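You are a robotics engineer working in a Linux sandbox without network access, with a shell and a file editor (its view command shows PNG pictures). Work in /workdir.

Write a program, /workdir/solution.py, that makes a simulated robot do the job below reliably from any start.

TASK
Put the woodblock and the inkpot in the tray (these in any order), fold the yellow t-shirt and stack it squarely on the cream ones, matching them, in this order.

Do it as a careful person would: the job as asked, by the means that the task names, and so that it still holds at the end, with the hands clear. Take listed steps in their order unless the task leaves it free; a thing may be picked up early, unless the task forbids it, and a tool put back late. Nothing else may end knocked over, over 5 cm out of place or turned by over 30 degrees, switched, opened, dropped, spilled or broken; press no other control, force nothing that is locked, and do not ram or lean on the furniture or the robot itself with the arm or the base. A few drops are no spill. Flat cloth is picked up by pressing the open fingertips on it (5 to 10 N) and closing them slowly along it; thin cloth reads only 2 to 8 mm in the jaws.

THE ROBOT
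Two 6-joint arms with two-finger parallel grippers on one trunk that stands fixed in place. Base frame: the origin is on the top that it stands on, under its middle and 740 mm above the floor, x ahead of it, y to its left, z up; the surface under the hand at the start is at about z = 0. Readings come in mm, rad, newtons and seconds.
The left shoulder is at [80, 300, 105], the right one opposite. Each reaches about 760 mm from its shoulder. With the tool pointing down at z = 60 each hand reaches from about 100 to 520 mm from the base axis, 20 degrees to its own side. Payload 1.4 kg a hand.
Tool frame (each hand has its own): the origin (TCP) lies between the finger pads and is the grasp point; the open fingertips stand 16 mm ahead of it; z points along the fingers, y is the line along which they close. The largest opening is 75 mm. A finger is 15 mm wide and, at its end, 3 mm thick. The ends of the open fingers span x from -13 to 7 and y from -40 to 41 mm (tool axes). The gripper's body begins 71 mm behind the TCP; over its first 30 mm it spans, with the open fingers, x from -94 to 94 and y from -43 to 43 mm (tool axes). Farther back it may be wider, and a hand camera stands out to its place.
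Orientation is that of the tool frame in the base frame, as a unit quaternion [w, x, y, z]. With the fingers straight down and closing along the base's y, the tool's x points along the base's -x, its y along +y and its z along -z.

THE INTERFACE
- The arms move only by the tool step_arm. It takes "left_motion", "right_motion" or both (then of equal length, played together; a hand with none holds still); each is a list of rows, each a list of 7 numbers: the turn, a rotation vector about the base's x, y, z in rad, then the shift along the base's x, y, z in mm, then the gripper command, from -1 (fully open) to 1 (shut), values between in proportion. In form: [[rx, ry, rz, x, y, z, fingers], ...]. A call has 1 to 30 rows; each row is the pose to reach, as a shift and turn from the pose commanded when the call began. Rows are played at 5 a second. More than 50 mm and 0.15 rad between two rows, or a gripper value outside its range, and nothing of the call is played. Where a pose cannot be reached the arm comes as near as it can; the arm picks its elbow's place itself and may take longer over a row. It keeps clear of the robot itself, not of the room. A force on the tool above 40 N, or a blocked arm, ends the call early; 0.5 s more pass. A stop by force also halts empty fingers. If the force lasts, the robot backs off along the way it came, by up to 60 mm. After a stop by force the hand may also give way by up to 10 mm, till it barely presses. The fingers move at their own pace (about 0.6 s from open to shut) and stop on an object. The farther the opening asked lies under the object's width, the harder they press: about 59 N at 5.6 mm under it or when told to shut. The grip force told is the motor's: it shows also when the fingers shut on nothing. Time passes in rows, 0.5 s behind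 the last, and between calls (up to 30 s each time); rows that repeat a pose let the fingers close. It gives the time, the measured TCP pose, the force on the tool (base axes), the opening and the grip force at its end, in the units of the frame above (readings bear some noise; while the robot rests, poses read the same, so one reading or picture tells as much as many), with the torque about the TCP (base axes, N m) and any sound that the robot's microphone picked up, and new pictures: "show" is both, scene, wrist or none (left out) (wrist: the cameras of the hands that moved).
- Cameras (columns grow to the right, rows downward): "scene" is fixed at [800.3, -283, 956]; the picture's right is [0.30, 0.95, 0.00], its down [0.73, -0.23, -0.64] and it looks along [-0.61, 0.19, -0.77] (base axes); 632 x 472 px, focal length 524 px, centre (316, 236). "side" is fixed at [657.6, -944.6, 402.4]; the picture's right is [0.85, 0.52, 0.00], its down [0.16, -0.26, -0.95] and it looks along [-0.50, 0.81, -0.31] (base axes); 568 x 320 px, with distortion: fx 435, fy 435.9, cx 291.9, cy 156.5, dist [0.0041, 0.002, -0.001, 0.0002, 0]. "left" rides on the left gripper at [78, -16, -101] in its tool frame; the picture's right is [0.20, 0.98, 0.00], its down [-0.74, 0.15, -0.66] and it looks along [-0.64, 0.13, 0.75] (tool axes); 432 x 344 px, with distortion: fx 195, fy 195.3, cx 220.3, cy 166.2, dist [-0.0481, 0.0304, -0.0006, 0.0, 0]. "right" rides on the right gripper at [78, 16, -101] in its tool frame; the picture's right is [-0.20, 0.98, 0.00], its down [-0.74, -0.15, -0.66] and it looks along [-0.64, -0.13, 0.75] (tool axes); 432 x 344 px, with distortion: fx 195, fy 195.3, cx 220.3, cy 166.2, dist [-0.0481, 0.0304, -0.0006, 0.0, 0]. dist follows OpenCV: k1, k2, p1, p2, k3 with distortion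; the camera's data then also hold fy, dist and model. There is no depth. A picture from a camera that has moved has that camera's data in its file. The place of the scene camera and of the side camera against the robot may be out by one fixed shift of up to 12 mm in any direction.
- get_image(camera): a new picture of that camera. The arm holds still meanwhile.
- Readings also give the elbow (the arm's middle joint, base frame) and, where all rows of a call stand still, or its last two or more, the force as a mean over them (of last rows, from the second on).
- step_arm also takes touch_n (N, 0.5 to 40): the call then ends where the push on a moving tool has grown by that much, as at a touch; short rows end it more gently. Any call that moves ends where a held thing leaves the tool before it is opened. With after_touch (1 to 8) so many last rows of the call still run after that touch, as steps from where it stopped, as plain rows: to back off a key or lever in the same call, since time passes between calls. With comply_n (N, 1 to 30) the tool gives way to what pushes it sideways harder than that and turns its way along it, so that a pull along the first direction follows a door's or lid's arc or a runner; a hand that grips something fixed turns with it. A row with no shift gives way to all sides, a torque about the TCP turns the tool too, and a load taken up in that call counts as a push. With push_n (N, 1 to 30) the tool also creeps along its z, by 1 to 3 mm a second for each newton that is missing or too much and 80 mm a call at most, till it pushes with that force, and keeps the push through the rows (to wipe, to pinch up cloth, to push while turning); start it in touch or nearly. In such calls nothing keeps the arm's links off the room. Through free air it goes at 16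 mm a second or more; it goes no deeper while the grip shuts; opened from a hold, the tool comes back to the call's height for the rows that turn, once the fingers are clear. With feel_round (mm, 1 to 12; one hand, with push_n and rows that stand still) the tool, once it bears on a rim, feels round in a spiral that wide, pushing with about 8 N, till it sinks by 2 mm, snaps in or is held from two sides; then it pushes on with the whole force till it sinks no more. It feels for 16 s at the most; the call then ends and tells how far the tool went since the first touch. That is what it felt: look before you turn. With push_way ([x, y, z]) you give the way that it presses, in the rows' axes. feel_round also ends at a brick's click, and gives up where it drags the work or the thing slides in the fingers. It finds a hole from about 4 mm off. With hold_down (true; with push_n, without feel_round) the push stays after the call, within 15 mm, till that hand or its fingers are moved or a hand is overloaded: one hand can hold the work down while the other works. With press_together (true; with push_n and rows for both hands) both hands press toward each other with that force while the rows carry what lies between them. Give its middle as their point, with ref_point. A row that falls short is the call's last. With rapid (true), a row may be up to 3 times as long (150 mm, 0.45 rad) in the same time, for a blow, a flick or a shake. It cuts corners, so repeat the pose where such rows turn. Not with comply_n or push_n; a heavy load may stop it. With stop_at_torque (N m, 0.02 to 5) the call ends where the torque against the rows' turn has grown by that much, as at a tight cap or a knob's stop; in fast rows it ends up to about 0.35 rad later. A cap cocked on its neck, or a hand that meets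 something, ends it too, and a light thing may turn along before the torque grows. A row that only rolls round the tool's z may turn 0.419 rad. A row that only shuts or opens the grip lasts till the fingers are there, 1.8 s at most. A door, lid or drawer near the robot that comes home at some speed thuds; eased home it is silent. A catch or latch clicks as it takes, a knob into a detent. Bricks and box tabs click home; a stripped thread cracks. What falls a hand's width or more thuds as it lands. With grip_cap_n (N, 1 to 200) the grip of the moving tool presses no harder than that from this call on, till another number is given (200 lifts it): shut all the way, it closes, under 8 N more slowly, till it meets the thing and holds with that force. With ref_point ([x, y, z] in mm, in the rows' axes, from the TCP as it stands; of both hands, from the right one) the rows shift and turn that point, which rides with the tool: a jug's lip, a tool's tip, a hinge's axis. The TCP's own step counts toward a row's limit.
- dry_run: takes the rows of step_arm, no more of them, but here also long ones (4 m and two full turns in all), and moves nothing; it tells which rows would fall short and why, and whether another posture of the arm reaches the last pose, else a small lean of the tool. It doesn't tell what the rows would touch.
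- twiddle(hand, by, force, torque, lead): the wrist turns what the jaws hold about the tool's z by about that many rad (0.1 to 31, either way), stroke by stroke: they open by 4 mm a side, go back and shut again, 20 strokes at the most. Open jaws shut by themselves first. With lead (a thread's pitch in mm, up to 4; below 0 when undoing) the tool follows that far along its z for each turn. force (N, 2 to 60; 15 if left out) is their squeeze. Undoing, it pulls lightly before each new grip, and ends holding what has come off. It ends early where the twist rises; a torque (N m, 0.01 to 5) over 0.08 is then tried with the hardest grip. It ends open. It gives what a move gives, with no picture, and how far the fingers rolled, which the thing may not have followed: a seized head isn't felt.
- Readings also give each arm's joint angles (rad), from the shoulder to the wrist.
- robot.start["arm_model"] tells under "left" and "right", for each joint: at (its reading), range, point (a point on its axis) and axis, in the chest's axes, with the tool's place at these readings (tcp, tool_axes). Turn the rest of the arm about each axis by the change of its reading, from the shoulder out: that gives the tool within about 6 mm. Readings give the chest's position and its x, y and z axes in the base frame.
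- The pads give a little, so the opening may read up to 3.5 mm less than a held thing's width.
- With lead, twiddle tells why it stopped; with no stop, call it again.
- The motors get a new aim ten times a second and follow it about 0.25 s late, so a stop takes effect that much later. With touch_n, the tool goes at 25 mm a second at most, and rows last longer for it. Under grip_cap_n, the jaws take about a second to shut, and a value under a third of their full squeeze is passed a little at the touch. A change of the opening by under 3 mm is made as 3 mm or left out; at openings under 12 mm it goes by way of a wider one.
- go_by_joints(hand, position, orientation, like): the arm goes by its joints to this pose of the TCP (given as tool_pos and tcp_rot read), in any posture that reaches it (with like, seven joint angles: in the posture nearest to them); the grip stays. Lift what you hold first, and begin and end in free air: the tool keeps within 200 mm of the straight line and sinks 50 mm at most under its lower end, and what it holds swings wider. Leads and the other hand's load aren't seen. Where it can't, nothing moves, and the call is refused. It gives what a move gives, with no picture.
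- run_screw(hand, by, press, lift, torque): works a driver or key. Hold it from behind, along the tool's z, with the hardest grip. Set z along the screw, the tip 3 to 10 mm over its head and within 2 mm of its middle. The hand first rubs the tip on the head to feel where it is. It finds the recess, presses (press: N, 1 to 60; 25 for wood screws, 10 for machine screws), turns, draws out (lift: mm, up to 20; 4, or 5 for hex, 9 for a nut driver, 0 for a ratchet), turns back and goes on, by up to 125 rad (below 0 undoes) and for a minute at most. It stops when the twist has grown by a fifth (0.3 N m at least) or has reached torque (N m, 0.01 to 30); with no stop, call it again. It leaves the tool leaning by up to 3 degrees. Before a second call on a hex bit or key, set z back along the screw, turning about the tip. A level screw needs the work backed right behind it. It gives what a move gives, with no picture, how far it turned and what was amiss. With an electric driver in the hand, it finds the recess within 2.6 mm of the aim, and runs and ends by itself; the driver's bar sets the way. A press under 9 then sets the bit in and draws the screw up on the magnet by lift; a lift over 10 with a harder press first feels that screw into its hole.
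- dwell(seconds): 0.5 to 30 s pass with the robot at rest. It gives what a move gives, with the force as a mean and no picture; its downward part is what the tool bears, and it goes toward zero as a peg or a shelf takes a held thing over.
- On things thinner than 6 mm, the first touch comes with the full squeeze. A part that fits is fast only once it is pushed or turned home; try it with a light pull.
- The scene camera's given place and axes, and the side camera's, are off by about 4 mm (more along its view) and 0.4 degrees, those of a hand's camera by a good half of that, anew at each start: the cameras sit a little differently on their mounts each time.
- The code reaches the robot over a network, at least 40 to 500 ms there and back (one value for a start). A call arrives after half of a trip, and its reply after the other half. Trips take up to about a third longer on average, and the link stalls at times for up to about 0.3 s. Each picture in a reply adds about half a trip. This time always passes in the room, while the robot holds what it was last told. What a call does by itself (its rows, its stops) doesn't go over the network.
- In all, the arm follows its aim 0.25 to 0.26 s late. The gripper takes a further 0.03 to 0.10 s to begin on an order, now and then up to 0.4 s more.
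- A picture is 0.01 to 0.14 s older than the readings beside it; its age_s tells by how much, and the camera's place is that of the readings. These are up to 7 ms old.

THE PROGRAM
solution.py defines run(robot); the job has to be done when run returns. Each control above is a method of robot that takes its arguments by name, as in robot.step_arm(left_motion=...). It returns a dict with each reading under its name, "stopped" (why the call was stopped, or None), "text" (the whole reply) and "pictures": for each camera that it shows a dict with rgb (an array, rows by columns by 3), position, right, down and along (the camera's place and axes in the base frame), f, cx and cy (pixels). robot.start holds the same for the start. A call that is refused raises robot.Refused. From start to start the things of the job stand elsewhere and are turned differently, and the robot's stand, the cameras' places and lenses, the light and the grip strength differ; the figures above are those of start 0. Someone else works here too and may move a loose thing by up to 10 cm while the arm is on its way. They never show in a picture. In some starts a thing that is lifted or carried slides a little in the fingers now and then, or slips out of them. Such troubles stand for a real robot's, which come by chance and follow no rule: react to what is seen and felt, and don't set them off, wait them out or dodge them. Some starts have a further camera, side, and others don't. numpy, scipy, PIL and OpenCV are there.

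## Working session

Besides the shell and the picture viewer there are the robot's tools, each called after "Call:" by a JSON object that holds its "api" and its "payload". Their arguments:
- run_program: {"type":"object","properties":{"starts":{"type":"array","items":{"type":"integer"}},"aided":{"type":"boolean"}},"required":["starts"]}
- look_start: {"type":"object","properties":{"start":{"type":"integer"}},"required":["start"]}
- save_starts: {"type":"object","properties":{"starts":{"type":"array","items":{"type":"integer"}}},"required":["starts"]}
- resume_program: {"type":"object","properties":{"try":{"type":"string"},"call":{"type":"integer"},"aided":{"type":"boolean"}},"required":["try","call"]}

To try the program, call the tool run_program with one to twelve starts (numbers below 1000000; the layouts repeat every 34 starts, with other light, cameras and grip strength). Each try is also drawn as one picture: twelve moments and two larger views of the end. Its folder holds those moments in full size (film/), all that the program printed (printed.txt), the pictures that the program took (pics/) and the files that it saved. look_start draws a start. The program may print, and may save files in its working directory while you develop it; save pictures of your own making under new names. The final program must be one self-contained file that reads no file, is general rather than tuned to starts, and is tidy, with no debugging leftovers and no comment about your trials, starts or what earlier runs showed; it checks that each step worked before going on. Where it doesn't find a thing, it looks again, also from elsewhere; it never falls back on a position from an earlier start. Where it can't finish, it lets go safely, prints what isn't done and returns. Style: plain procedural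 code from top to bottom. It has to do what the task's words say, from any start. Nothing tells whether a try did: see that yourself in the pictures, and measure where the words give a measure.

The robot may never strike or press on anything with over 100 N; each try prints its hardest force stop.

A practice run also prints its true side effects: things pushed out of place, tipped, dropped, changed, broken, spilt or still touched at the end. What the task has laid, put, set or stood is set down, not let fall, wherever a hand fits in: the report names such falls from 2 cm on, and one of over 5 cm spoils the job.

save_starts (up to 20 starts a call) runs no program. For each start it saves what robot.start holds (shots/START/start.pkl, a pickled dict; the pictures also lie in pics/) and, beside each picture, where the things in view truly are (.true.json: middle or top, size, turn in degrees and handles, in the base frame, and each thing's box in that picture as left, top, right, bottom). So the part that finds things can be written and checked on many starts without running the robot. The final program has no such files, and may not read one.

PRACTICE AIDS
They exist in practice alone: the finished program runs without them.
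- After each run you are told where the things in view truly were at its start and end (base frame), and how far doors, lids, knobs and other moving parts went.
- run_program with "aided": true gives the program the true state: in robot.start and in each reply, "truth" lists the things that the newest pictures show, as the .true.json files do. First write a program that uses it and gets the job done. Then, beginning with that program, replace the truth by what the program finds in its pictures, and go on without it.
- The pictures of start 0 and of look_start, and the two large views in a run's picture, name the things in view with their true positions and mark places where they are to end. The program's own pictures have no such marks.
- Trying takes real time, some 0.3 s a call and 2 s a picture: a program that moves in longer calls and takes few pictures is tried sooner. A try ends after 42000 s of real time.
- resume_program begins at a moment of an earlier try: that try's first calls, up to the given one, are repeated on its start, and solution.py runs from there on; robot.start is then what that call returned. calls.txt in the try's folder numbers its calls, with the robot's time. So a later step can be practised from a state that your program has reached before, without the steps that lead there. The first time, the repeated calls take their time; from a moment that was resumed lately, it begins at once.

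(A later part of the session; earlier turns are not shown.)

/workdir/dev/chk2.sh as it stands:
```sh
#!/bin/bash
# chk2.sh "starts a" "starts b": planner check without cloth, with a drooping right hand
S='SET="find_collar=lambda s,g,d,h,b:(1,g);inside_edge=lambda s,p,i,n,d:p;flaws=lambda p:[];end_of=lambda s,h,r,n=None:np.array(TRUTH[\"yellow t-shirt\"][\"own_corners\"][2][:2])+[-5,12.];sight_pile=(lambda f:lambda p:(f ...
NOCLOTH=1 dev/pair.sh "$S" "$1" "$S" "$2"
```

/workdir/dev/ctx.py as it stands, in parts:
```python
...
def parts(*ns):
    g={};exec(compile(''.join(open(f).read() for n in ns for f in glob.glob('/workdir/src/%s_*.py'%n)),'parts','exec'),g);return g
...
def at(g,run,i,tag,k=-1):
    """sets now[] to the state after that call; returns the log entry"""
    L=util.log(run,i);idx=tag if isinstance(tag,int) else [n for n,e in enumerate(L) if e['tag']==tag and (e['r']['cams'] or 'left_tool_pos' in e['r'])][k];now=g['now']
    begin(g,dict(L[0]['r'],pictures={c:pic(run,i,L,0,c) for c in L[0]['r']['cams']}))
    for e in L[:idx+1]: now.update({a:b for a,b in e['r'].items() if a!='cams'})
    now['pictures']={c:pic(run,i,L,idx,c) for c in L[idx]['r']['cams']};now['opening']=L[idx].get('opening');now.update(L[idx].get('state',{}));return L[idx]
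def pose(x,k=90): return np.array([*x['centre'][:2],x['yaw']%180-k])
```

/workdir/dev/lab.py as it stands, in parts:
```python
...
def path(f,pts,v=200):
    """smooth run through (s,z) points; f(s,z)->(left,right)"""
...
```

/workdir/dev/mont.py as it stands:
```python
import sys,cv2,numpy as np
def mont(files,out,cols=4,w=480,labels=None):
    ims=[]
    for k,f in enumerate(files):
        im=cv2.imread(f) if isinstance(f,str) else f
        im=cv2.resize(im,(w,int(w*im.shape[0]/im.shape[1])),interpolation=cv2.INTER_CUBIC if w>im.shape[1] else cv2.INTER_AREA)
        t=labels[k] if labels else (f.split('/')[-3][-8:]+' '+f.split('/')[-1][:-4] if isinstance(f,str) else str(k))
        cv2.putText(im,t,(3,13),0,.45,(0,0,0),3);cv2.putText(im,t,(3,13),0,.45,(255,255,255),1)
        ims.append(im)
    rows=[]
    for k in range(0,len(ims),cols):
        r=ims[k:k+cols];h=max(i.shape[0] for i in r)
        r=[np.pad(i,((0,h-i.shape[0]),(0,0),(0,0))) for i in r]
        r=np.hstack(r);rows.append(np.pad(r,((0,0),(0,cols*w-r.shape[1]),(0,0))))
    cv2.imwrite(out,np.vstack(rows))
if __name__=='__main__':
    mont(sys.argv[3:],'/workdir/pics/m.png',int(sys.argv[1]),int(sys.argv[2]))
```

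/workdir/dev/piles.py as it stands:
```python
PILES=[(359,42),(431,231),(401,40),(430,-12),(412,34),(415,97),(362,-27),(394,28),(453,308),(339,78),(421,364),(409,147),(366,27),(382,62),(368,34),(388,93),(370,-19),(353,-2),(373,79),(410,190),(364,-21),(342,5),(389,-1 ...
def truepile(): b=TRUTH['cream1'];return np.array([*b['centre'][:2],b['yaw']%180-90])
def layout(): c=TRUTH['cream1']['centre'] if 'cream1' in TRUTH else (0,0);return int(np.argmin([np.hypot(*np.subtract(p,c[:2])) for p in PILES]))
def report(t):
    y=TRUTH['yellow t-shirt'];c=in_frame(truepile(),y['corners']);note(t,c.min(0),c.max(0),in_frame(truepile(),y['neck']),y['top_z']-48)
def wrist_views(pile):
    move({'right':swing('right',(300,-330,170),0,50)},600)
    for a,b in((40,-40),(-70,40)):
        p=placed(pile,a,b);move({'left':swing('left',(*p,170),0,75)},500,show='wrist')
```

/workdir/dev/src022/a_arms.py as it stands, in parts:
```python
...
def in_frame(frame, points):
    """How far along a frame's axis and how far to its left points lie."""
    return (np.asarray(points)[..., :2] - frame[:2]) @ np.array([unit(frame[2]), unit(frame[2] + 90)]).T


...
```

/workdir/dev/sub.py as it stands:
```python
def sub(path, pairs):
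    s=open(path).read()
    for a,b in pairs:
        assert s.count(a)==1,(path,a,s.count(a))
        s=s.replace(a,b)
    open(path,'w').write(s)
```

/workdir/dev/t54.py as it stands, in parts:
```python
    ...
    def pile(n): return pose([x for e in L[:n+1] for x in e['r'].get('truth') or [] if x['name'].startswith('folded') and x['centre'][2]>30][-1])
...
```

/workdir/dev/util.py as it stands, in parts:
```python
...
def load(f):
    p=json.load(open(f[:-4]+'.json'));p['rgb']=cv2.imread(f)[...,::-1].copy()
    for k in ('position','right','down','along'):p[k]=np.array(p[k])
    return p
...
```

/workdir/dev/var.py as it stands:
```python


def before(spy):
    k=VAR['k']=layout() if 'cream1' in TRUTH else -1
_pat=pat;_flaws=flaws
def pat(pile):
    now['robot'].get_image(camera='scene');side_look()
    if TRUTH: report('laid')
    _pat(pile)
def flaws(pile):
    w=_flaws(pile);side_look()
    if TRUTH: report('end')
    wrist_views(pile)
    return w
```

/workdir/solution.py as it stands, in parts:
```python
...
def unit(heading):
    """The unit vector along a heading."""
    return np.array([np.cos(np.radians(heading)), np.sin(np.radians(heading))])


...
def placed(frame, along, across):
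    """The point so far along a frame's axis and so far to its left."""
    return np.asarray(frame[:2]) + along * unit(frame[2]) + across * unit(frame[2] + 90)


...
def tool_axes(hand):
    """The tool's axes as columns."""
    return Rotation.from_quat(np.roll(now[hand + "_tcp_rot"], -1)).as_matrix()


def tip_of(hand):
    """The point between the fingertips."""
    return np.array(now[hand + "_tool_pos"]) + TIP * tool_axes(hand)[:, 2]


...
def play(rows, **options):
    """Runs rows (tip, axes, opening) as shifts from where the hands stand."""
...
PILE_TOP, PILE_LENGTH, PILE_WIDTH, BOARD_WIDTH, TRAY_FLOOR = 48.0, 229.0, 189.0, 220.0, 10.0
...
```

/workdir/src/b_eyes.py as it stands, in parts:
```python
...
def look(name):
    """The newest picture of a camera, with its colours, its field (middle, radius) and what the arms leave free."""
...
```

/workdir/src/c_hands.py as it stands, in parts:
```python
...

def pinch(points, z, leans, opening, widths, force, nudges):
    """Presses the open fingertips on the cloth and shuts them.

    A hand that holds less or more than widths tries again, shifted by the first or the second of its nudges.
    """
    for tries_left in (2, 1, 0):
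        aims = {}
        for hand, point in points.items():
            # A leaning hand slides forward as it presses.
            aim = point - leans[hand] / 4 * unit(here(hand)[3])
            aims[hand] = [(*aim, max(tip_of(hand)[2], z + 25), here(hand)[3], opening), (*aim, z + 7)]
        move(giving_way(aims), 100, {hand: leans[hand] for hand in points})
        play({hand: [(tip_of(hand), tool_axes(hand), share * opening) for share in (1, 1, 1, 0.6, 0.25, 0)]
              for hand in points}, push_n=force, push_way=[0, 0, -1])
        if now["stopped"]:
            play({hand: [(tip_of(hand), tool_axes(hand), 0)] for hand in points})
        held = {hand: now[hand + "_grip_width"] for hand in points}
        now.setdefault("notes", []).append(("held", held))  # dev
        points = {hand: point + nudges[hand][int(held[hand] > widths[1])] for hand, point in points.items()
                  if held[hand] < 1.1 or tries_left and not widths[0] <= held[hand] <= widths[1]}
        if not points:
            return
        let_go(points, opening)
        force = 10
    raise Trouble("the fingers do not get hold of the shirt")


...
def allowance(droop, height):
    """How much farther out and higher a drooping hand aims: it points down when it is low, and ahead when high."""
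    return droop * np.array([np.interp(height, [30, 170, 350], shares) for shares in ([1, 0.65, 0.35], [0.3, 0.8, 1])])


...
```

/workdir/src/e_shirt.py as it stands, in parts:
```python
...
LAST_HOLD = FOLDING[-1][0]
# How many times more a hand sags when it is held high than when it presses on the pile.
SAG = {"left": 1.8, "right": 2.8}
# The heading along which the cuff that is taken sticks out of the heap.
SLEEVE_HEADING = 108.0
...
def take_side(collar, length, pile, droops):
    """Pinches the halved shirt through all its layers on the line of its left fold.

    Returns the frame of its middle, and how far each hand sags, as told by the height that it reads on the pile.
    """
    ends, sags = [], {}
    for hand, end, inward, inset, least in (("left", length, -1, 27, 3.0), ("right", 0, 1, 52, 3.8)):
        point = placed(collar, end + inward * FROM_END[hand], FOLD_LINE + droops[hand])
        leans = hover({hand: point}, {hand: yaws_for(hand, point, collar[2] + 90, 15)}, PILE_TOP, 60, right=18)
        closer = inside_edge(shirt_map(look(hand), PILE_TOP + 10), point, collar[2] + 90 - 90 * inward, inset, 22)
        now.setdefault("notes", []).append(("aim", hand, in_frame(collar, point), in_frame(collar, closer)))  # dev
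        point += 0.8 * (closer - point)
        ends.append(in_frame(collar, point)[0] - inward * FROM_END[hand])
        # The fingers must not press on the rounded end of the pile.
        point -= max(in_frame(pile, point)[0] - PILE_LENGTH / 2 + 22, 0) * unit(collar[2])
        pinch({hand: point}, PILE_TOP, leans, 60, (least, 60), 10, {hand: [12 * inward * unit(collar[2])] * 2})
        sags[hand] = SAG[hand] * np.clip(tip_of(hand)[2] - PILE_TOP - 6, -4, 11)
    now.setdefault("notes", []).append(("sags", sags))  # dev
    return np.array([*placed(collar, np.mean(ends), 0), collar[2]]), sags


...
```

```bash
cd /workdir && cat > dev/t57.py <<'E'
"""true tilt of a hand's camera from the room's upright lines"""
import sys;sys.path.insert(0,'/workdir/dev')
from ctx import *
import pickle
np.set_printoptions(precision=1,suppress=True,linewidth=220,legacy='1.25')
g=parts('a','b','c','e');globals().update({k:v for k,v in g.items() if k[0]!='_'})
R=pickle.load(open('/tmp/R.pkl','rb'));lsd=cv2.createLineSegmentDetector()
def tilt(c):
    im=cv2.cvtColor(c['rgb'],cv2.COLOR_RGB2GRAY);im=cv2.resize(im,None,fx=2,fy=2,interpolation=cv2.INTER_CUBIC);S=(lsd.detect(im)[0].reshape(-1,2,2)+.5)/2-.5
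    K=np.array([[c['f'],0,c['cx']],[0,c.get('fy',c['f']),c['cy']],[0,0,1]]);u=cv2.undistortPoints(S.reshape(-1,1,2),K,np.array(c['dist'])).reshape(-1,2,2)
    r=u[...,:1]*np.array(c['right'])+u[...,1:]*np.array(c['down'])+np.array(c['along']);r/=np.linalg.norm(r,axis=-1,keepdims=True)
    ln=np.linalg.norm(S[:,0]-S[:,1],axis=1);mid=S.mean(1).astype(int);free=c['free'][np.clip(mid[:,1],0,343),np.clip(mid[:,0],0,431)]
    n=np.cross(r[:,0],r[:,1]);n/=np.linalg.norm(n,axis=1,keepdims=True);ok=(ln>7)&free&(r[:,:,2].mean(1)>-.55);n=n[ok];ln=ln[ok]
    a=np.radians(np.arange(-10,10.1,.25));Z=np.stack([*np.meshgrid(a,a,indexing='ij'),np.ones((len(a),)*2)],-1)
    sc=(np.exp(-(Z@n.T/np.maximum(.008,.25/ln))**2)*ln).sum(-1);k=np.unravel_index(sc.argmax(),sc.shape);return np.degrees(Z[k][:2]),sc.max()
for r in sorted(R,key=lambda r:r['er']):
    i=r['i'];run=[int(p.split('/')[-1][:3]) for p in glob.glob('/workdir/runs/02[012]_start%d'%i)][0];L=util.log(run,i);out=[]
    for k,e in enumerate(L):
        for x in e['r'].get('truth') or []:
            if x['name'].startswith('folded') and x['centre'][2]>30: T=pose(x)
        for n in e.get('notes',[]):
            if n[0] in('sight','aim') and n[1] in e['r']['cams']:
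                at(g,run,i,k);t,s=tilt(look(n[1]));out+=[n[0][0]+n[1][0],in_frame([0,0,T[2]],t),int(s)]
    P=[e['r']['right_grip_width'] for e in L if e['tag']=='take_side.pinch' and e['args'].get('push_n') and 'right_motion' in e['args']]
    print(i,i%34,'er %3.0f'%r['er'],*out,P)
E
python3 dev/t57.py
```

```text
328 22 er -12 sl [2.1 2.6] 203 sr [1.9 2.6] 129 al [3.3 3. ] 165 ar [-0.2  1.8] 60 [5.4]
292 20 er -12 sl [-0.1  2.2] 252 sr [2.7 2.8] 152 al [0.7 2. ] 147 ar [2.9 4.1] 196 [3.1, 3.4, 6.0]
281 9 er -12 sl [-8.7 -9. ] 70 sr [2.6 2.5] 120 al [-1.   2.1] 117 ar [4.7 1.7] 103 [5.7]
338 32 er -10 sl [-1.7 -0.3] 394 sr [1.4 1.8] 194 al [-1.5 -0.6] 374 ar [1.4 2.1] 154 [7.8]
310 4 er -10 sl [1.3 4.5] 294 sr [0.3 5.8] 274 al [1.1 4.5] 332 ar [0.3 5.8] 233 [3.7, 4.8]
309 3 er  -8 sl [-0.6  0.7] 144 sr [2.  3.1] 97 al [-1.7  1. ] 169 ar [0.2 3.1] 40 [6.3]
273 1 er  -7 sl [-0.4  1.9] 148 sr [ -7.5 -12. ] 0 al [-0.7  0.9] 232 ar [-10.3   1.8] 58 [6.5]
315 9 er  -6 sl [0.5 4.5] 103 sr [4.5 1.7] 233 al [0.2 3.5] 141 ar [0.5 1.7] 238 [3.2, 6.2]
311 5 er  -6 sl [-0.8 -1.2] 264 sr [-8.4  2.5] 111 al [-0.3 -1.5] 265 ar [-0.4  2.5] 88 [5.3]
320 14 er  -6 sl [ 0.4 -0.7] 167 sr [1.2 0.3] 116 al [1.  0.2] 176 ar [7.  5.2] 79 [5.1]
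361 21 er  -4 sl [-0.2  4.3] 90 sr [1.3 0.6] 162 al [-0.4  3.3] 188 ar [ 1.2 -0.4] 186 [7.0]
278 6 er  -4 sl [1.7 0.6] 200 sr [-2.8 -2.4] 117 al [1.3 0. ] 191 ar [-6.5 -5.5] 75 [7.8]
324 18 er  -3 sl [-1.8 -1.5] 102 sr [2.5 0.1] 285 al [-1.8 -1.5] 129 ar [ 4.7 -2.5] 165 [6.0]
336 30 er  -3 sl [-0.6  0.9] 191 sr [0.5 0.3] 127 al [-0.8  0.4] 143 ar [8.9 7.5] 85 [4.2]
323 17 er  -3 sl [ 1.7 -1.3] 224 sr [0.6 1.7] 195 al [ 0.7 -0.3] 220 ar [0.8 1.5] 275 [7.0]
274 2 er  -2 sl [-2.2  1.7] 172 sr [0.8 0. ] 196 al [-1.   1.8] 208 ar [ 6.2 -1. ] 73 [7.0]
318 12 er  -2 sl [-2.7  2.6] 258 sr [ 2.2 -0.3] 233 al [-2.1  3.1] 197 ar [2.3 0.2] 153 [5.5]
327 21 er  -2 sl [-0.3  3.3] 142 sr [1.5 0.3] 145 al [-0.4  3.3] 175 ar [ 0.7 -0.1] 221 [6.2]
288 16 er  -1 sl [4.5 0.6] 154 sr [-3.3 -2.3] 95 al [ 6.3 -3. ] 115 ar [9.4 7.8] 74 [6.2]
329 23 er   1 sl [-8.3 -1.9] 68 sr [-0.4 -1.1] 124 al [-0.4 -1.1] 93 ar [ -8.5 -11.3] 41 [6.5]
331 25 er   1 sl [2.3 0. ] 227 sr [-0.9  0.6] 144 al [ 2.2 -0.2] 180 ar [ 1.7 -0.9] 104 [6.2]
321 15 er   2 sl [ 1.4 -0.5] 234 sr [ 0.4 -0.3] 155 al [ 1.4 -0.5] 241 ar [ 1.3 -1. ] 134 [6.5]
339 33 er   3 sl [ 1.4 -2.2] 429 sr [ 4.7 -2.8] 77 al [ 2.1 -2.6] 327 ar [ 2.7 -3.1] 87 [4.9]
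330 24 er   3 sl [-0.5 -1. ] 390 sr [ 1.5 -2.5] 149 al [-1.  -0.3] 305 ar [ 1.3 -2.2] 139 [3.1, 5.9]
298 26 er   4 sl [0.3 2.8] 311 sr [0.4 1. ] 157 al [1.1 1.8] 309 ar [-0.6  1. ] 106 [6.2]
306 0 er   5 sl [-4.8  1.1] 154 sr [ 1.  -1.2] 52 al [-5.8  2. ] 132 ar [-1.5 -1.3] 48 [7.3]
334 28 er  10 sl [ 0.7 -1.2] 321 sr [-6.5 -2.4] 70 al [ 1.5 -1.6] 271 ar [ -8.5 -11.3] 0 [7.3]
319 13 er  16 sl [2.  0.5] 204 sr [ 0.4 -6.2] 238 al [1.7 0.5] 304 ar [ 4.9 -9.9] 118 [7.0]
313 7 er  16 sl [-3.2 -1.1] 191 sr [-1.9 -5. ] 253 al [-3.8  0.2] 277 ar [-2.1 -5.8] 109 [2.7, 6.6]
337 31 er  22 sl [-0.3 -0.7] 76 sr [-2.2 -5. ] 159 al [-2.9  1.4] 77 ar [-2.4 -4.7] 139 [5.6]
291 19 er  25 sl [2.1 1.7] 123 sr [-1.8 -4.9] 82 al [1.3 2.1] 171 ar [-1.2 -5.7] 104 [3.4, 3.4, 5.3]
283 11 er  25 sl [-3.2  5.1] 93 sr [-2.5 -5.4] 228 al [0.7 2.7] 91 ar [-4.  -4.1] 170 [6.6]
333 27 er  34 sl [-1. -0.] 221 sr [-2.2 -7.8] 217 al [-0.2  0.2] 215 ar [-2.8 -8. ] 162 [2.9, 5.9]
```

```bash
cd /workdir && cat > /tmp/ed.py <<'E'
import sys;sys.path.insert(0,'dev')
from sub import sub
sub('src/c_hands.py',[('''def pinch(points, z, leans, opening, widths, force, nudges):
    """Presses the open fingertips on the cloth and shuts them.
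''','''def pinch(points, z, leans, opening, widths, force, nudges, tilt=(0, 0, 0)):
    """Presses the open fingertips on the cloth and shuts them; tilt is a rotation vector that sets them truly level.
'''),
('''        play({hand: [(tip_of(hand), tool_axes(hand), share * opening)''','''        if any(tilt):
            turn = Rotation.from_rotvec(tilt).as_matrix()
            play({hand: [(tip_of(hand), turn @ tool_axes(hand), opening)] for hand in points})
        play({hand: [(tip_of(hand), tool_axes(hand), share * opening)''')])
sub('src/e_shirt.py',[('''        pinch({hand: point}, PILE_TOP, leans, 60, (least, 60), 10, {hand: [12 * inward * unit(collar[2])] * 2})
''','''        # Only fingers that press alike take the lowest layers with them.
        pinch({hand: point}, PILE_TOP + allowance(droops[hand], 0)[1], leans, 60, (least, 60), 10,
              {hand: [12 * inward * unit(collar[2])] * 2}, np.append(unit(collar[2]), 0) * droops[hand] / DROOP_LEVER)
'''),
('''# How many times more a hand sags when it is held high than when it presses on the pile.
SAG = {"left": 1.8, "right": 2.8}
''','''# How many times more a hand sags when it is held high than when it presses on the pile, and how far above its
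# fingertips the joint is at which it droops.
SAG, DROOP_LEVER = {"left": 1.8, "right": 2.8}, 230.0
''')])
E
python3 /tmp/ed.py && dev/build.sh && python3 dev/lint.py; awk 'length>120' solution.py; dev/build.sh dev/spy.py dev/piles.py dev/var.py; time N="push slid" dev/chk2.sh "7 27" "31 10" 2>&1 | cut -c1-300; rm -rf dev/src023; cp -r src dev/src023
```

```text
1232 solution.py
unused top {'run'}
    return np.append(placed(pile, *(0.9 * left + more * [0.25, 0.1])) - pile[:2], 0), {"left": 0, "right": 0.9 * more[1]}
1315 solution.py
start 7 time 137.9 calls 66 cpu 9.7 {('<lambda>.hover', 'gap'): 15, ('fold_sides.carry', 'gap'): 12, ('fold_sides.let_go', 'gap'): 14} 

start 27 time 138.3 calls 66 cpu 10.2 {('<lambda>.pinch', 'gap'): 12, ('<lambda>.let_go', 'gap'): 15} 

start 31 time 149.7 calls 69 cpu 11.6 {('fold_sides.let_go', 'gap'): 4} 

start 10 time 225.5 calls 102 cpu 14.4 {('halve.carry', 'left', 'jump'): 0.77} 
('push', 'left', 0, 0.0012500000000000002, array([ -5.8, -66.5])) ('slid', array([ -9.1, -43.8]), 0.0) ('push', 'left', 0, 0.0012500000000000002, array([ -3. , -44.7])) ('slid', array([0.8, 8.2]), 0.0) ('push', 'left', 0, 0.0012500000000000002, array([ -10.2, -117.1])) ('slid', array([-20.9, -92.5])
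   strain {('halve.carry', 'r'): 2.6}
real	0m27.755s
user	0m46.816s
sys	0m1.483s
```

```bash
cd /workdir && cat > /tmp/ed.py <<'E'
import sys;sys.path.insert(0,'dev')
from sub import sub
sub('src/e_shirt.py',[('''    return np.append(placed(pile, *(0.9 * left + more * [0.25, 0.1])) - pile[:2], 0), {"left": 0, "right": 0.9 * more[1]}
''','''    shift = placed(pile, *(0.9 * left + more * [0.25, 0.1])) - pile[:2]
    return np.append(shift, 0), {"left": 0, "right": 0.9 * more[1]}
''')])
E
python3 /tmp/ed.py && dev/build.sh && awk 'length>120' solution.py; dev/build.sh dev/spy.py dev/piles.py dev/var.py; rm -rf dev/src023; cp -r src dev/src023; N="push slid" dev/chk.sh "19" "4" 2>&1 | cut -c1-200
```

```text
1233 solution.py
1316 solution.py
start 19 time 162.5 calls 73 cpu 11.3 {} 
('push', 'left', 0, 0.0012500000000000002, array([-15.2, -86.3])) ('slid', array([ -5.8, -64.7]), 0.0) ('push', 'left', 0, 0.0012500000000000002, array([-11.4, -63.9])) ('slid', array([1.3, 7.6]), 0.0
start 4 time 115.1 calls 52 cpu 9.5 {} 
```

Call:
{"api": "run_program", "payload": {"starts": [347,351,353,359,367,371,349,362,364,350,369,344], "aided": true}}

```text
start 347: the program ran to its end; ended at 134 s after 63 calls; force stops 0; side effects: none; picture: runs/023_start347/film.png
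truly, at the start (base frame, mm): woodblock middle [472.0, 314.0, 10.0], turned -93.0 degrees; tray top [201.0, 31.0, 10.0], turned 88.0 degrees; inkpot middle [328.0, 274.0, 20.0], turned -104.0 degrees; yellow t-shirt middle [213.0, -518.0, 32.0], its own corners (two of the hem, then the upper outer ends) [[291.0, -501.0, 1.0], [221.0, -520.0, 1.0], [150.0, -427.0, 1.0], [279.0, -585.0, 1.0]], the middle of its top edge [127.0, -508.0, 5.0], 20% lying open; folded cream t-shirt middle [394.0, 28.0, 37.0], turned 89.0 degrees; folded cream t-shirt middle [387.0, 28.0, 16.0], turned 88.0 degrees; stock board middle [331.0, 28.0, 3.0], turned 88.0 degrees; tray middle [201.0, 31.0, 17.0], turned 88.0 degrees
truly, at the end (base frame, mm): woodblock middle [202.0, 75.0, 20.0], turned 179.0 degrees; tray top [201.0, 31.0, 10.0], turned 88.0 degrees; inkpot middle [201.0, -8.0, 30.0], turned -97.0 degrees; yellow t-shirt middle [410.0, 38.0, 59.0], its own corners (two of the hem, then the upper outer ends) [[349.0, 39.0, 53.0], [359.0, 100.0, 59.0], [394.0, 28.0, 65.0], [388.0, 81.0, 49.0]], the middle of its top edge [285.0, 45.0, 49.0], 30% lying open; folded cream t-shirt middle [394.0, 28.0, 37.0], turned 88.0 degrees; stock board middle [331.0, 28.0, 3.0], turned 88.0 degrees; folded cream t-shirt middle [387.0, 28.0, 16.0], turned 88.0 degrees; tray middle [201.0, 31.0, 17.0], turned 88.0 degrees

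start 351: the program ran to its end; ended at 187 s after 79 calls; force stops 0; side effects: none; picture: runs/023_start351/film.png
truly, at the start (base frame, mm): woodblock middle [469.0, 356.0, 10.0], turned -86.0 degrees; tray top [221.0, 102.0, 10.0], turned 103.0 degrees; inkpot middle [405.0, 384.0, 20.0], turned -80.0 degrees; yellow t-shirt middle [277.0, -409.0, 32.0], its own corners (two of the hem, then the upper outer ends) [[356.0, -404.0, 1.0], [284.0, -413.0, 1.0], [227.0, -311.0, 1.0], [332.0, -486.0, 1.0]], the middle of its top edge [193.0, -387.0, 5.0], 21% lying open; folded cream t-shirt middle [409.0, 147.0, 37.0], turned 103.0 degrees; folded cream t-shirt middle [401.0, 139.0, 16.0], turned 102.0 degrees; stock board middle [348.0, 131.0, 3.0], turned 103.0 degrees; tray middle [221.0, 102.0, 17.0], turned 103.0 degrees; purple block middle [400.0, 705.0, 12.0], turned -178.0 degrees
truly, at the end (base frame, mm): woodblock middle [217.0, 140.0, 20.0], turned -172.0 degrees; tray top [219.0, 109.0, 10.0], turned 96.0 degrees; inkpot middle [224.0, 67.0, 30.0], turned -87.0 degrees; yellow t-shirt middle [429.0, 139.0, 60.0], its own corners (two of the hem, then the upper outer ends) [[388.0, 147.0, 59.0], [366.0, 197.0, 56.0], [407.0, 95.0, 59.0], [383.0, 181.0, 49.0]], the middle of its top edge [300.0, 144.0, 49.0], 30% lying open; tray middle [219.0, 109.0, 17.0], turned 96.0 degrees; address label middle [265.0, 765.0, 75.0], turned 90.0 degrees; label feeder middle [239.0, 765.0, 38.0], turned 90.0 degrees; stock board middle [348.0, 127.0, 3.0], turned 96.0 degrees; purple block middle [400.0, 705.0, 12.0], turned -178.0 degrees; folded cream t-shirt middle [411.0, 135.0, 37.0], turned 96.0 degrees; folded cream t-shirt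 middle [402.0, 128.0, 16.0], turned 96.0 degrees

start 353: the program ran to its end; ended at 169 s after 78 calls; force stops 0; side effects: none; picture: runs/023_start353/film.png
truly, at the start (base frame, mm): woodblock middle [413.0, 340.0, 10.0], turned -105.0 degrees; tray top [188.0, 64.0, 10.0], turned 89.0 degrees; inkpot middle [325.0, 303.0, 20.0], turned -126.0 degrees; yellow t-shirt middle [320.0, -493.0, 32.0], its own corners (two of the hem, then the upper outer ends) [[398.0, -508.0, 1.0], [325.0, -499.0, 1.0], [296.0, -385.0, 1.0], [354.0, -581.0, 1.0]], the middle of its top edge [244.0, -451.0, 5.0], 20% lying open; folded cream t-shirt middle [382.0, 62.0, 37.0], turned 89.0 degrees; folded cream t-shirt middle [374.0, 62.0, 16.0], turned 88.0 degrees; stock board middle [318.0, 61.0, 3.0], turned 89.0 degrees; tray middle [188.0, 64.0, 17.0], turned 89.0 degrees; purple block middle [350.0, 655.0, 12.0], turned -178.0 degrees
truly, at the end (base frame, mm): woodblock middle [191.0, 101.0, 20.0], turned 179.0 degrees; inkpot middle [192.0, 24.0, 30.0], turned -119.0 degrees; yellow t-shirt middle [390.0, 56.0, 59.0], its own corners (two of the hem, then the upper outer ends) [[296.0, 30.0, 49.0], [358.0, 29.0, 68.0], [350.0, 26.0, 57.0], [390.0, 84.0, 48.0]], the middle of its top edge [271.0, 77.0, 52.0], 30% lying open; folded cream t-shirt middle [383.0, 60.0, 37.0], turned 88.0 degrees; stock board middle [318.0, 61.0, 3.0], turned 88.0 degrees; folded cream t-shirt middle [375.0, 61.0, 16.0], turned 88.0 degrees; tray middle [188.0, 64.0, 17.0], turned 88.0 degrees
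STOP stow.set_down stopped in row 10 (left hand): the held thing left the tool; the commanded pose is now the measured one []
STOP take_side.hover None ['right hand out of reach, approached as far as the arm can: row 14 (row 14: the arm would meet the other arm; short by 28']

start 359: the program ran to its end; ended at 229 s after 99 calls; force stops 0; side effects: none; picture: runs/023_start359/film.png
truly, at the start (base frame, mm): woodblock middle [524.0, 440.0, 10.0], turned -121.0 degrees; tray top [218.0, 206.0, 10.0], turned 85.0 degrees; inkpot middle [429.0, 446.0, 20.0], turned -101.0 degrees; yellow t-shirt middle [312.0, -372.0, 32.0], its own corners (two of the hem, then the upper outer ends) [[391.0, -367.0, 1.0], [319.0, -376.0, 1.0], [262.0, -274.0, 1.0], [368.0, -449.0, 1.0]], the middle of its top edge [228.0, -351.0, 5.0], 21% lying open; purple block middle [400.0, 805.0, 12.0], turned -178.0 degrees; address label middle [265.0, 865.0, 75.0], turned 90.0 degrees; label feeder middle [239.0, 865.0, 38.0], turned 90.0 degrees; tray middle [218.0, 206.0, 17.0], turned 85.0 degrees; stock board middle [347.0, 194.0, 3.0], turned 85.0 degrees; folded cream t-shirt middle [410.0, 190.0, 37.0], turned 85.0 degrees; folded cream t-shirt middle [403.0, 194.0, 16.0], turned 84.0 degrees
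truly, at the end (base frame, mm): woodblock middle [216.0, 235.0, 20.0], turned -169.0 degrees; tray top [216.0, 200.0, 10.0], turned 89.0 degrees; inkpot middle [223.0, 157.0, 30.0], turned -123.0 degrees; yellow t-shirt middle [424.0, 199.0, 59.0], its own corners (two of the hem, then the upper outer ends) [[370.0, 214.0, 52.0], [363.0, 195.0, 55.0], [425.0, 241.0, 64.0], [396.0, 238.0, 49.0]], the middle of its top edge [300.0, 223.0, 49.0], 32% lying open; tray middle [216.0, 200.0, 17.0], turned 89.0 degrees; stock board middle [347.0, 204.0, 3.0], turned 89.0 degrees; folded cream t-shirt middle [411.0, 204.0, 37.0], turned 89.0 degrees; folded cream t-shirt middle [403.0, 204.0, 16.0], turned 88.0 degrees; address label middle [265.0, 865.0, 75.0], turned 90.0 degrees; purple block middle [400.0, 805.0, 12.0], turned -178.0 degrees; label feeder middle [239.0, 865.0, 38.0], turned 90.0 degrees
STOP stow.set_down stopped in row 5 (left hand): the held thing left the tool; the commanded pose is now the measured one []

start 367: the program ran to its end; ended at 163 s after 63 calls; force stops 0; side effects: none; picture: runs/023_start367/film.png
truly, at the start (base frame, mm): woodblock middle [463.0, 187.0, 10.0], turned -98.0 degrees; tray top [178.0, 4.0, 10.0], turned 87.0 degrees; inkpot middle [330.0, 233.0, 20.0], turned -54.0 degrees; yellow t-shirt middle [209.0, -607.0, 32.0], its own corners (two of the hem, then the upper outer ends) [[288.0, -606.0, 1.0], [215.0, -611.0, 1.0], [163.0, -507.0, 1.0], [261.0, -686.0, 1.0]], the middle of its top edge [126.0, -582.0, 5.0], 21% lying open; purple block middle [350.0, 555.0, 12.0], turned -178.0 degrees; folded cream t-shirt middle [371.0, -3.0, 37.0], turned 88.0 degrees; folded cream t-shirt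 middle [364.0, -2.0, 16.0], turned 87.0 degrees; stock board middle [308.0, -2.0, 3.0], turned 87.0 degrees; address label middle [215.0, 615.0, 75.0], turned 90.0 degrees; tray middle [178.0, 4.0, 17.0], turned 87.0 degrees; label feeder middle [189.0, 615.0, 38.0], turned 90.0 degrees
truly, at the end (base frame, mm): woodblock middle [177.0, 45.0, 20.0], turned -1.0 degrees; tray top [178.0, 4.0, 10.0], turned 87.0 degrees; inkpot middle [179.0, -38.0, 30.0], turned -41.0 degrees; yellow t-shirt middle [396.0, -1.0, 61.0], its own corners (two of the hem, then the upper outer ends) [[349.0, 27.0, 56.0], [347.0, 1.0, 63.0], [361.0, -21.0, 60.0], [378.0, 48.0, 49.0]], the middle of its top edge [265.0, 10.0, 49.0], 29% lying open; folded cream t-shirt middle [372.0, 0.0, 37.0], turned 90.0 degrees; stock board middle [308.0, -2.0, 3.0], turned 87.0 degrees; folded cream t-shirt middle [364.0, -2.0, 16.0], turned 87.0 degrees; tray middle [178.0, 4.0, 17.0], turned 87.0 degrees

start 371: the program ran to its end; ended at 170 s after 62 calls; force stops 0; side effects: none; picture: runs/023_start371/film.png
truly, at the start (base frame, mm): woodblock middle [411.0, 303.0, 10.0], turned -92.0 degrees; tray top [175.0, 21.0, 10.0], turned 110.0 degrees; inkpot middle [327.0, 290.0, 20.0], turned -56.0 degrees; yellow t-shirt middle [259.0, -514.0, 32.0], its own corners (two of the hem, then the upper outer ends) [[338.0, -521.0, 1.0], [265.0, -519.0, 1.0], [224.0, -409.0, 1.0], [302.0, -598.0, 1.0]], the middle of its top edge [179.0, -479.0, 5.0], 21% lying open; folded cream t-shirt middle [356.0, 91.0, 37.0], turned 111.0 degrees; folded cream t-shirt middle [350.0, 87.0, 16.0], turned 110.0 degrees; stock board middle [297.0, 66.0, 3.0], turned 110.0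 degrees; tray middle [175.0, 21.0, 17.0], turned 110.0 degrees; purple block middle [350.0, 655.0, 12.0], turned -178.0 degrees
truly, at the end (base frame, mm): woodblock middle [163.0, 56.0, 20.0], turned 22.0 degrees; tray top [176.0, 21.0, 10.0], turned 110.0 degrees; inkpot middle [189.0, -17.0, 30.0], turned -39.0 degrees; yellow t-shirt middle [364.0, 95.0, 60.0], its own corners (two of the hem, then the upper outer ends) [[276.0, 35.0, 49.0], [298.0, 87.0, 52.0], [352.0, 65.0, 63.0], [364.0, 127.0, 49.0]], the middle of its top edge [260.0, 61.0, 52.0], 28% lying open; folded cream t-shirt middle [357.0, 89.0, 37.0], turned 110.0 degrees; stock board middle [298.0, 66.0, 3.0], turned 110.0 degrees; folded cream t-shirt middle [350.0, 86.0, 16.0], turned 109.0 degrees; tray middle [176.0, 21.0, 17.0], turned 110.0 degrees

start 349: the program ran to its end; ended at 176 s after 63 calls; force stops 0; side effects: none; picture: runs/023_start349/film.png
truly, at the start (base frame, mm): woodblock middle [424.0, 279.0, 10.0], turned -105.0 degrees; tray top [147.0, 53.0, 10.0], turned 97.0 degrees; inkpot middle [286.0, 262.0, 20.0], turned -96.0 degrees; yellow t-shirt middle [160.0, -522.0, 32.0], its own corners (two of the hem, then the upper outer ends) [[235.0, -546.0, 1.0], [165.0, -528.0, 1.0], [150.0, -412.0, 1.0], [182.0, -613.0, 1.0]], the middle of its top edge [90.0, -470.0, 5.0], 20% lying open; folded cream t-shirt middle [339.0, 78.0, 37.0], turned 97.0 degrees; folded cream t-shirt middle [330.0, 71.0, 16.0], turned 96.0 degrees; stock board middle [276.0, 68.0, 3.0], turned 97.0 degrees; purple block middle [300.0, 605.0, 12.0], turned -178.0 degrees; tray middle [147.0, 53.0, 17.0], turned 97.0 degrees; address label middle [165.0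, 665.0, 75.0], turned 90.0 degrees
truly, at the end (base frame, mm): woodblock middle [143.0, 74.0, 20.0], turned -173.0 degrees; tray top [147.0, 53.0, 10.0], turned 97.0 degrees; inkpot middle [150.0, 11.0, 30.0], turned -95.0 degrees; yellow t-shirt middle [342.0, 86.0, 54.0], its own corners (two of the hem, then the upper outer ends) [[240.0, 64.0, 49.0], [273.0, 165.0, 41.0], [374.0, 207.0, 1.0], [296.0, 100.0, 49.0]], the middle of its top edge [246.0, 87.0, 60.0], 32% lying open; folded cream t-shirt middle [340.0, 77.0, 37.0], turned 97.0 degrees; stock board middle [277.0, 68.0, 3.0], turned 97.0 degrees; folded cream t-shirt middle [330.0, 70.0, 16.0], turned 96.0 degrees; tray middle [147.0, 53.0, 17.0], turned 97.0 degrees
STOP take_side.pinch stopped in row 5 (right hand): the held thing left the tool; the commanded pose is now the measured one []

start 362: the program ran to its end; ended at 166 s after 68 calls; force stops 0; side effects: none; picture: runs/023_start362/film.png
truly, at the start (base frame, mm): woodblock middle [478.0, 219.0, 10.0], turned -89.0 degrees; tray top [202.0, 34.0, 10.0], turned 75.0 degrees; inkpot middle [326.0, 237.0, 20.0], turned -102.0 degrees; yellow t-shirt middle [189.0, -551.0, 32.0], its own corners (two of the hem, then the upper outer ends) [[267.0, -567.0, 1.0], [194.0, -557.0, 1.0], [166.0, -443.0, 1.0], [223.0, -639.0, 1.0]], the middle of its top edge [113.0, -509.0, 5.0], 21% lying open; purple block middle [350.0, 555.0, 12.0], turned -178.0 degrees; folded cream t-shirt middle [389.0, -15.0, 37.0], turned 75.0 degrees; folded cream t-shirt middle [383.0, -12.0, 16.0], turned 74.0 degrees; stock board middle [327.0, 0.0, 3.0], turned 75.0 degrees; tray middle [202.0, 34.0, 17.0], turned 75.0 degrees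; address label middle [215.0, 615.0, 75.0], turned 90.0 degrees; label feeder middle [189.0, 615.0, 38.0], turned 90.0 degrees
truly, at the end (base frame, mm): woodblock middle [206.0, 69.0, 20.0], turned -15.0 degrees; inkpot middle [191.0, -8.0, 30.0], turned -97.0 degrees; yellow t-shirt middle [389.0, -19.0, 62.0], its own corners (two of the hem, then the upper outer ends) [[336.0, 35.0, 49.0], [313.0, 23.0, 51.0], [354.0, -37.0, 70.0], [367.0, 23.0, 49.0]], the middle of its top edge [285.0, 22.0, 52.0], 26% lying open; folded cream t-shirt middle [391.0, -16.0, 37.0], turned 76.0 degrees; stock board middle [327.0, 0.0, 3.0], turned 75.0 degrees; folded cream t-shirt middle [383.0, -12.0, 16.0], turned 74.0 degrees; tray middle [202.0, 34.0, 17.0], turned 75.0 degrees

start 364: the program ran to its end; ended at 233 s after 82 calls; force stops 0; side effects: none; picture: runs/023_start364/film.png
truly, at the start (base frame, mm): woodblock middle [450.0, 298.0, 10.0], turned -78.0 degrees; tray top [212.0, 78.0, 10.0], turned 96.0 degrees; inkpot middle [345.0, 315.0, 20.0], turned -99.0 degrees; yellow t-shirt middle [197.0, -521.0, 32.0], its own corners (two of the hem, then the upper outer ends) [[275.0, -529.0, 1.0], [203.0, -526.0, 1.0], [164.0, -415.0, 1.0], [238.0, -606.0, 1.0]], the middle of its top edge [118.0, -485.0, 5.0], 20% lying open; folded cream t-shirt middle [404.0, 100.0, 37.0], turned 97.0 degrees; folded cream t-shirt middle [395.0, 94.0, 16.0], turned 95.0 degrees; stock board middle [341.0, 92.0, 3.0], turned 96.0 degrees; tray middle [212.0, 78.0, 17.0], turned 96.0 degrees; purple block middle [350.0, 655.0, 12.0], turned -178.0 degrees
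truly, at the end (base frame, mm): woodblock middle [205.0, 128.0, 20.0], turned 4.0 degrees; inkpot middle [203.0, 51.0, 30.0], turned -103.0 degrees; yellow t-shirt middle [410.0, 98.0, 60.0], its own corners (two of the hem, then the upper outer ends) [[355.0, 117.0, 63.0], [346.0, 105.0, 65.0], [369.0, 76.0, 55.0], [385.0, 123.0, 49.0]], the middle of its top edge [281.0, 101.0, 49.0], 29% lying open; folded cream t-shirt middle [394.0, 101.0, 37.0], turned 92.0 degrees; stock board middle [330.0, 97.0, 3.0], turned 92.0 degrees; tray middle [200.0, 88.0, 17.0], turned 92.0 degrees; folded cream t-shirt middle [384.0, 98.0, 16.0], turned 92.0 degrees; purple block middle [350.0, 655.0, 12.0], turned -178.0 degrees; address label middle [215.0, 715.0, 75.0], turned 90.0 degrees; label feeder middle [189.0, 715.0, 38.0], turned 90.0 degrees
truly, parts that move: door lever turns from 0 (shut) to 40 (open) degrees: -0 at the start, -0 to -0 on the way, -0 at the end
Stopped: the shirt is not neat: its size is not that of the pile. Not done: fold and stack the shirt.

start 350: the program ran to its end; ended at 270 s after 117 calls; force stops 0; side effects: none; picture: runs/023_start350/film.png
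truly, at the start (base frame, mm): woodblock middle [496.0, 589.0, 10.0], turned -72.0 degrees; tray top [230.0, 336.0, 10.0], turned 98.0 degrees; inkpot middle [377.0, 566.0, 20.0], turned -113.0 degrees; yellow t-shirt middle [346.0, -192.0, 32.0], its own corners (two of the hem, then the upper outer ends) [[423.0, -173.0, 1.0], [353.0, -194.0, 1.0], [279.0, -103.0, 1.0], [413.0, -258.0, 1.0]], the middle of its top edge [259.0, -185.0, 5.0], 20% lying open; tray middle [230.0, 336.0, 17.0], turned 98.0 degrees; label feeder middle [239.0, 965.0, 38.0], turned 90.0 degrees; address label middle [265.0, 965.0, 75.0], turned 90.0 degrees; stock board middle [358.0, 354.0, 3.0], turned 98.0 degrees; purple block middle [400.0, 905.0, 12.0], turned -178.0 degrees; folded cream t-shirt middle [421.0, 364.0, 37.0], turned 98.0 degrees; folded cream t-shirt middle [412.0, 356.0, 16.0], turned 97.0 degrees
truly, at the end (base frame, mm): woodblock middle [222.0, 391.0, 20.0], turned 177.0 degrees; tray top [226.0, 356.0, 10.0], turned 92.0 degrees; inkpot middle [216.0, 313.0, 30.0], turned -146.0 degrees; yellow t-shirt middle [418.0, 382.0, 59.0], its own corners (two of the hem, then the upper outer ends) [[313.0, 361.0, 49.0], [372.0, 365.0, 60.0], [430.0, 389.0, 63.0], [418.0, 402.0, 48.0]], the middle of its top edge [306.0, 361.0, 54.0], 28% lying open; tray middle [226.0, 356.0, 17.0], turned 92.0 degrees; stock board middle [357.0, 372.0, 3.0], turned 92.0 degrees; folded cream t-shirt middle [420.0, 374.0, 37.0], turned 93.0 degrees; folded cream t-shirt middle [411.0, 372.0, 16.0], turned 91.0 degrees

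start 369: the program ran to its end; ended at 264 s after 110 calls; force stops 0; side effects: none; picture: runs/023_start369/film.png
truly, at the start (base frame, mm): woodblock middle [465.0, 569.0, 10.0], turned -88.0 degrees; tray top [270.0, 366.0, 10.0], turned 92.0 degrees; inkpot middle [375.0, 552.0, 20.0], turned -92.0 degrees; yellow t-shirt middle [346.0, -286.0, 32.0], its own corners (two of the hem, then the upper outer ends) [[422.0, -264.0, 1.0], [353.0, -288.0, 1.0], [277.0, -200.0, 1.0], [416.0, -349.0, 1.0]], the middle of its top edge [260.0, -282.0, 5.0], 21% lying open; tray middle [270.0, 366.0, 17.0], turned 92.0 degrees; stock board middle [400.0, 371.0, 3.0], turned 92.0 degrees; address label middle [265.0, 965.0, 75.0], turned 90.0 degrees; label feeder middle [239.0, 965.0, 38.0], turned 90.0 degrees; purple block middle [400.0, 905.0, 12.0], turned -178.0 degrees; folded cream t-shirt middle [463.0, 376.0, 37.0], turned 93.0 degrees; folded cream t-shirt middle [453.0, 372.0, 16.0], turned 92.0 degrees
truly, at the end (base frame, mm): woodblock middle [261.0, 413.0, 20.0], turned 176.0 degrees; tray top [264.0, 370.0, 10.0], turned 89.0 degrees; inkpot middle [261.0, 335.0, 30.0], turned -132.0 degrees; yellow t-shirt middle [473.0, 380.0, 58.0], its own corners (two of the hem, then the upper outer ends) [[388.0, 362.0, 49.0], [397.0, 398.0, 52.0], [449.0, 342.0, 63.0], [458.0, 397.0, 49.0]], the middle of its top edge [363.0, 396.0, 52.0], 29% lying open; tray middle [264.0, 370.0, 17.0], turned 89.0 degrees; stock board middle [396.0, 374.0, 3.0], turned 88.0 degrees; folded cream t-shirt middle [459.0, 377.0, 37.0], turned 87.0 degrees; folded cream t-shirt middle [452.0, 375.0, 16.0], turned 88.0 degrees

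start 344: the program ran to its end; ended at 155 s after 66 calls; force stops 0; side effects: none; picture: runs/023_start344/film.png
truly, at the start (base frame, mm): woodblock middle [417.0, 227.0, 10.0], turned -98.0 degrees; tray top [219.0, 41.0, 10.0], turned 87.0 degrees; inkpot middle [352.0, 205.0, 20.0], turned -94.0 degrees; yellow t-shirt middle [300.0, -626.0, 32.0], its own corners (two of the hem, then the upper outer ends) [[379.0, -619.0, 1.0], [307.0, -630.0, 1.0], [248.0, -529.0, 1.0], [357.0, -702.0, 1.0]], the middle of its top edge [216.0, -607.0, 5.0], 21% lying open; folded cream t-shirt middle [412.0, 34.0, 37.0], turned 88.0 degrees; purple block middle [350.0, 555.0, 12.0], turned -178.0 degrees; folded cream t-shirt middle [405.0, 35.0, 16.0], turned 87.0 degrees; stock board middle [349.0, 35.0, 3.0], turned 87.0 degrees; tray middle [219.0, 41.0, 17.0], turned 87.0 degrees; address label middle [215.0, 615.0, 75.0], turned 90.0 degrees; label feeder middle [189.0, 615.0, 38.0], turned 90.0 degrees
truly, at the end (base frame, mm): woodblock middle [220.0, 77.0, 20.0], turned 0.0 degrees; tray top [219.0, 41.0, 10.0], turned 87.0 degrees; inkpot middle [214.0, 2.0, 30.0], turned -83.0 degrees; yellow t-shirt middle [423.0, 27.0, 60.0], its own corners (two of the hem, then the upper outer ends) [[330.0, 17.0, 49.0], [348.0, 17.0, 53.0], [378.0, -1.0, 61.0], [413.0, 62.0, 50.0]], the middle of its top edge [313.0, 49.0, 49.0], 27% lying open; folded cream t-shirt middle [414.0, 33.0, 37.0], turned 87.0 degrees; stock board middle [349.0, 34.0, 3.0], turned 87.0 degrees; folded cream t-shirt middle [406.0, 35.0, 16.0], turned 86.0 degrees; tray middle [219.0, 41.0, 17.0], turned 87.0 degrees
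```

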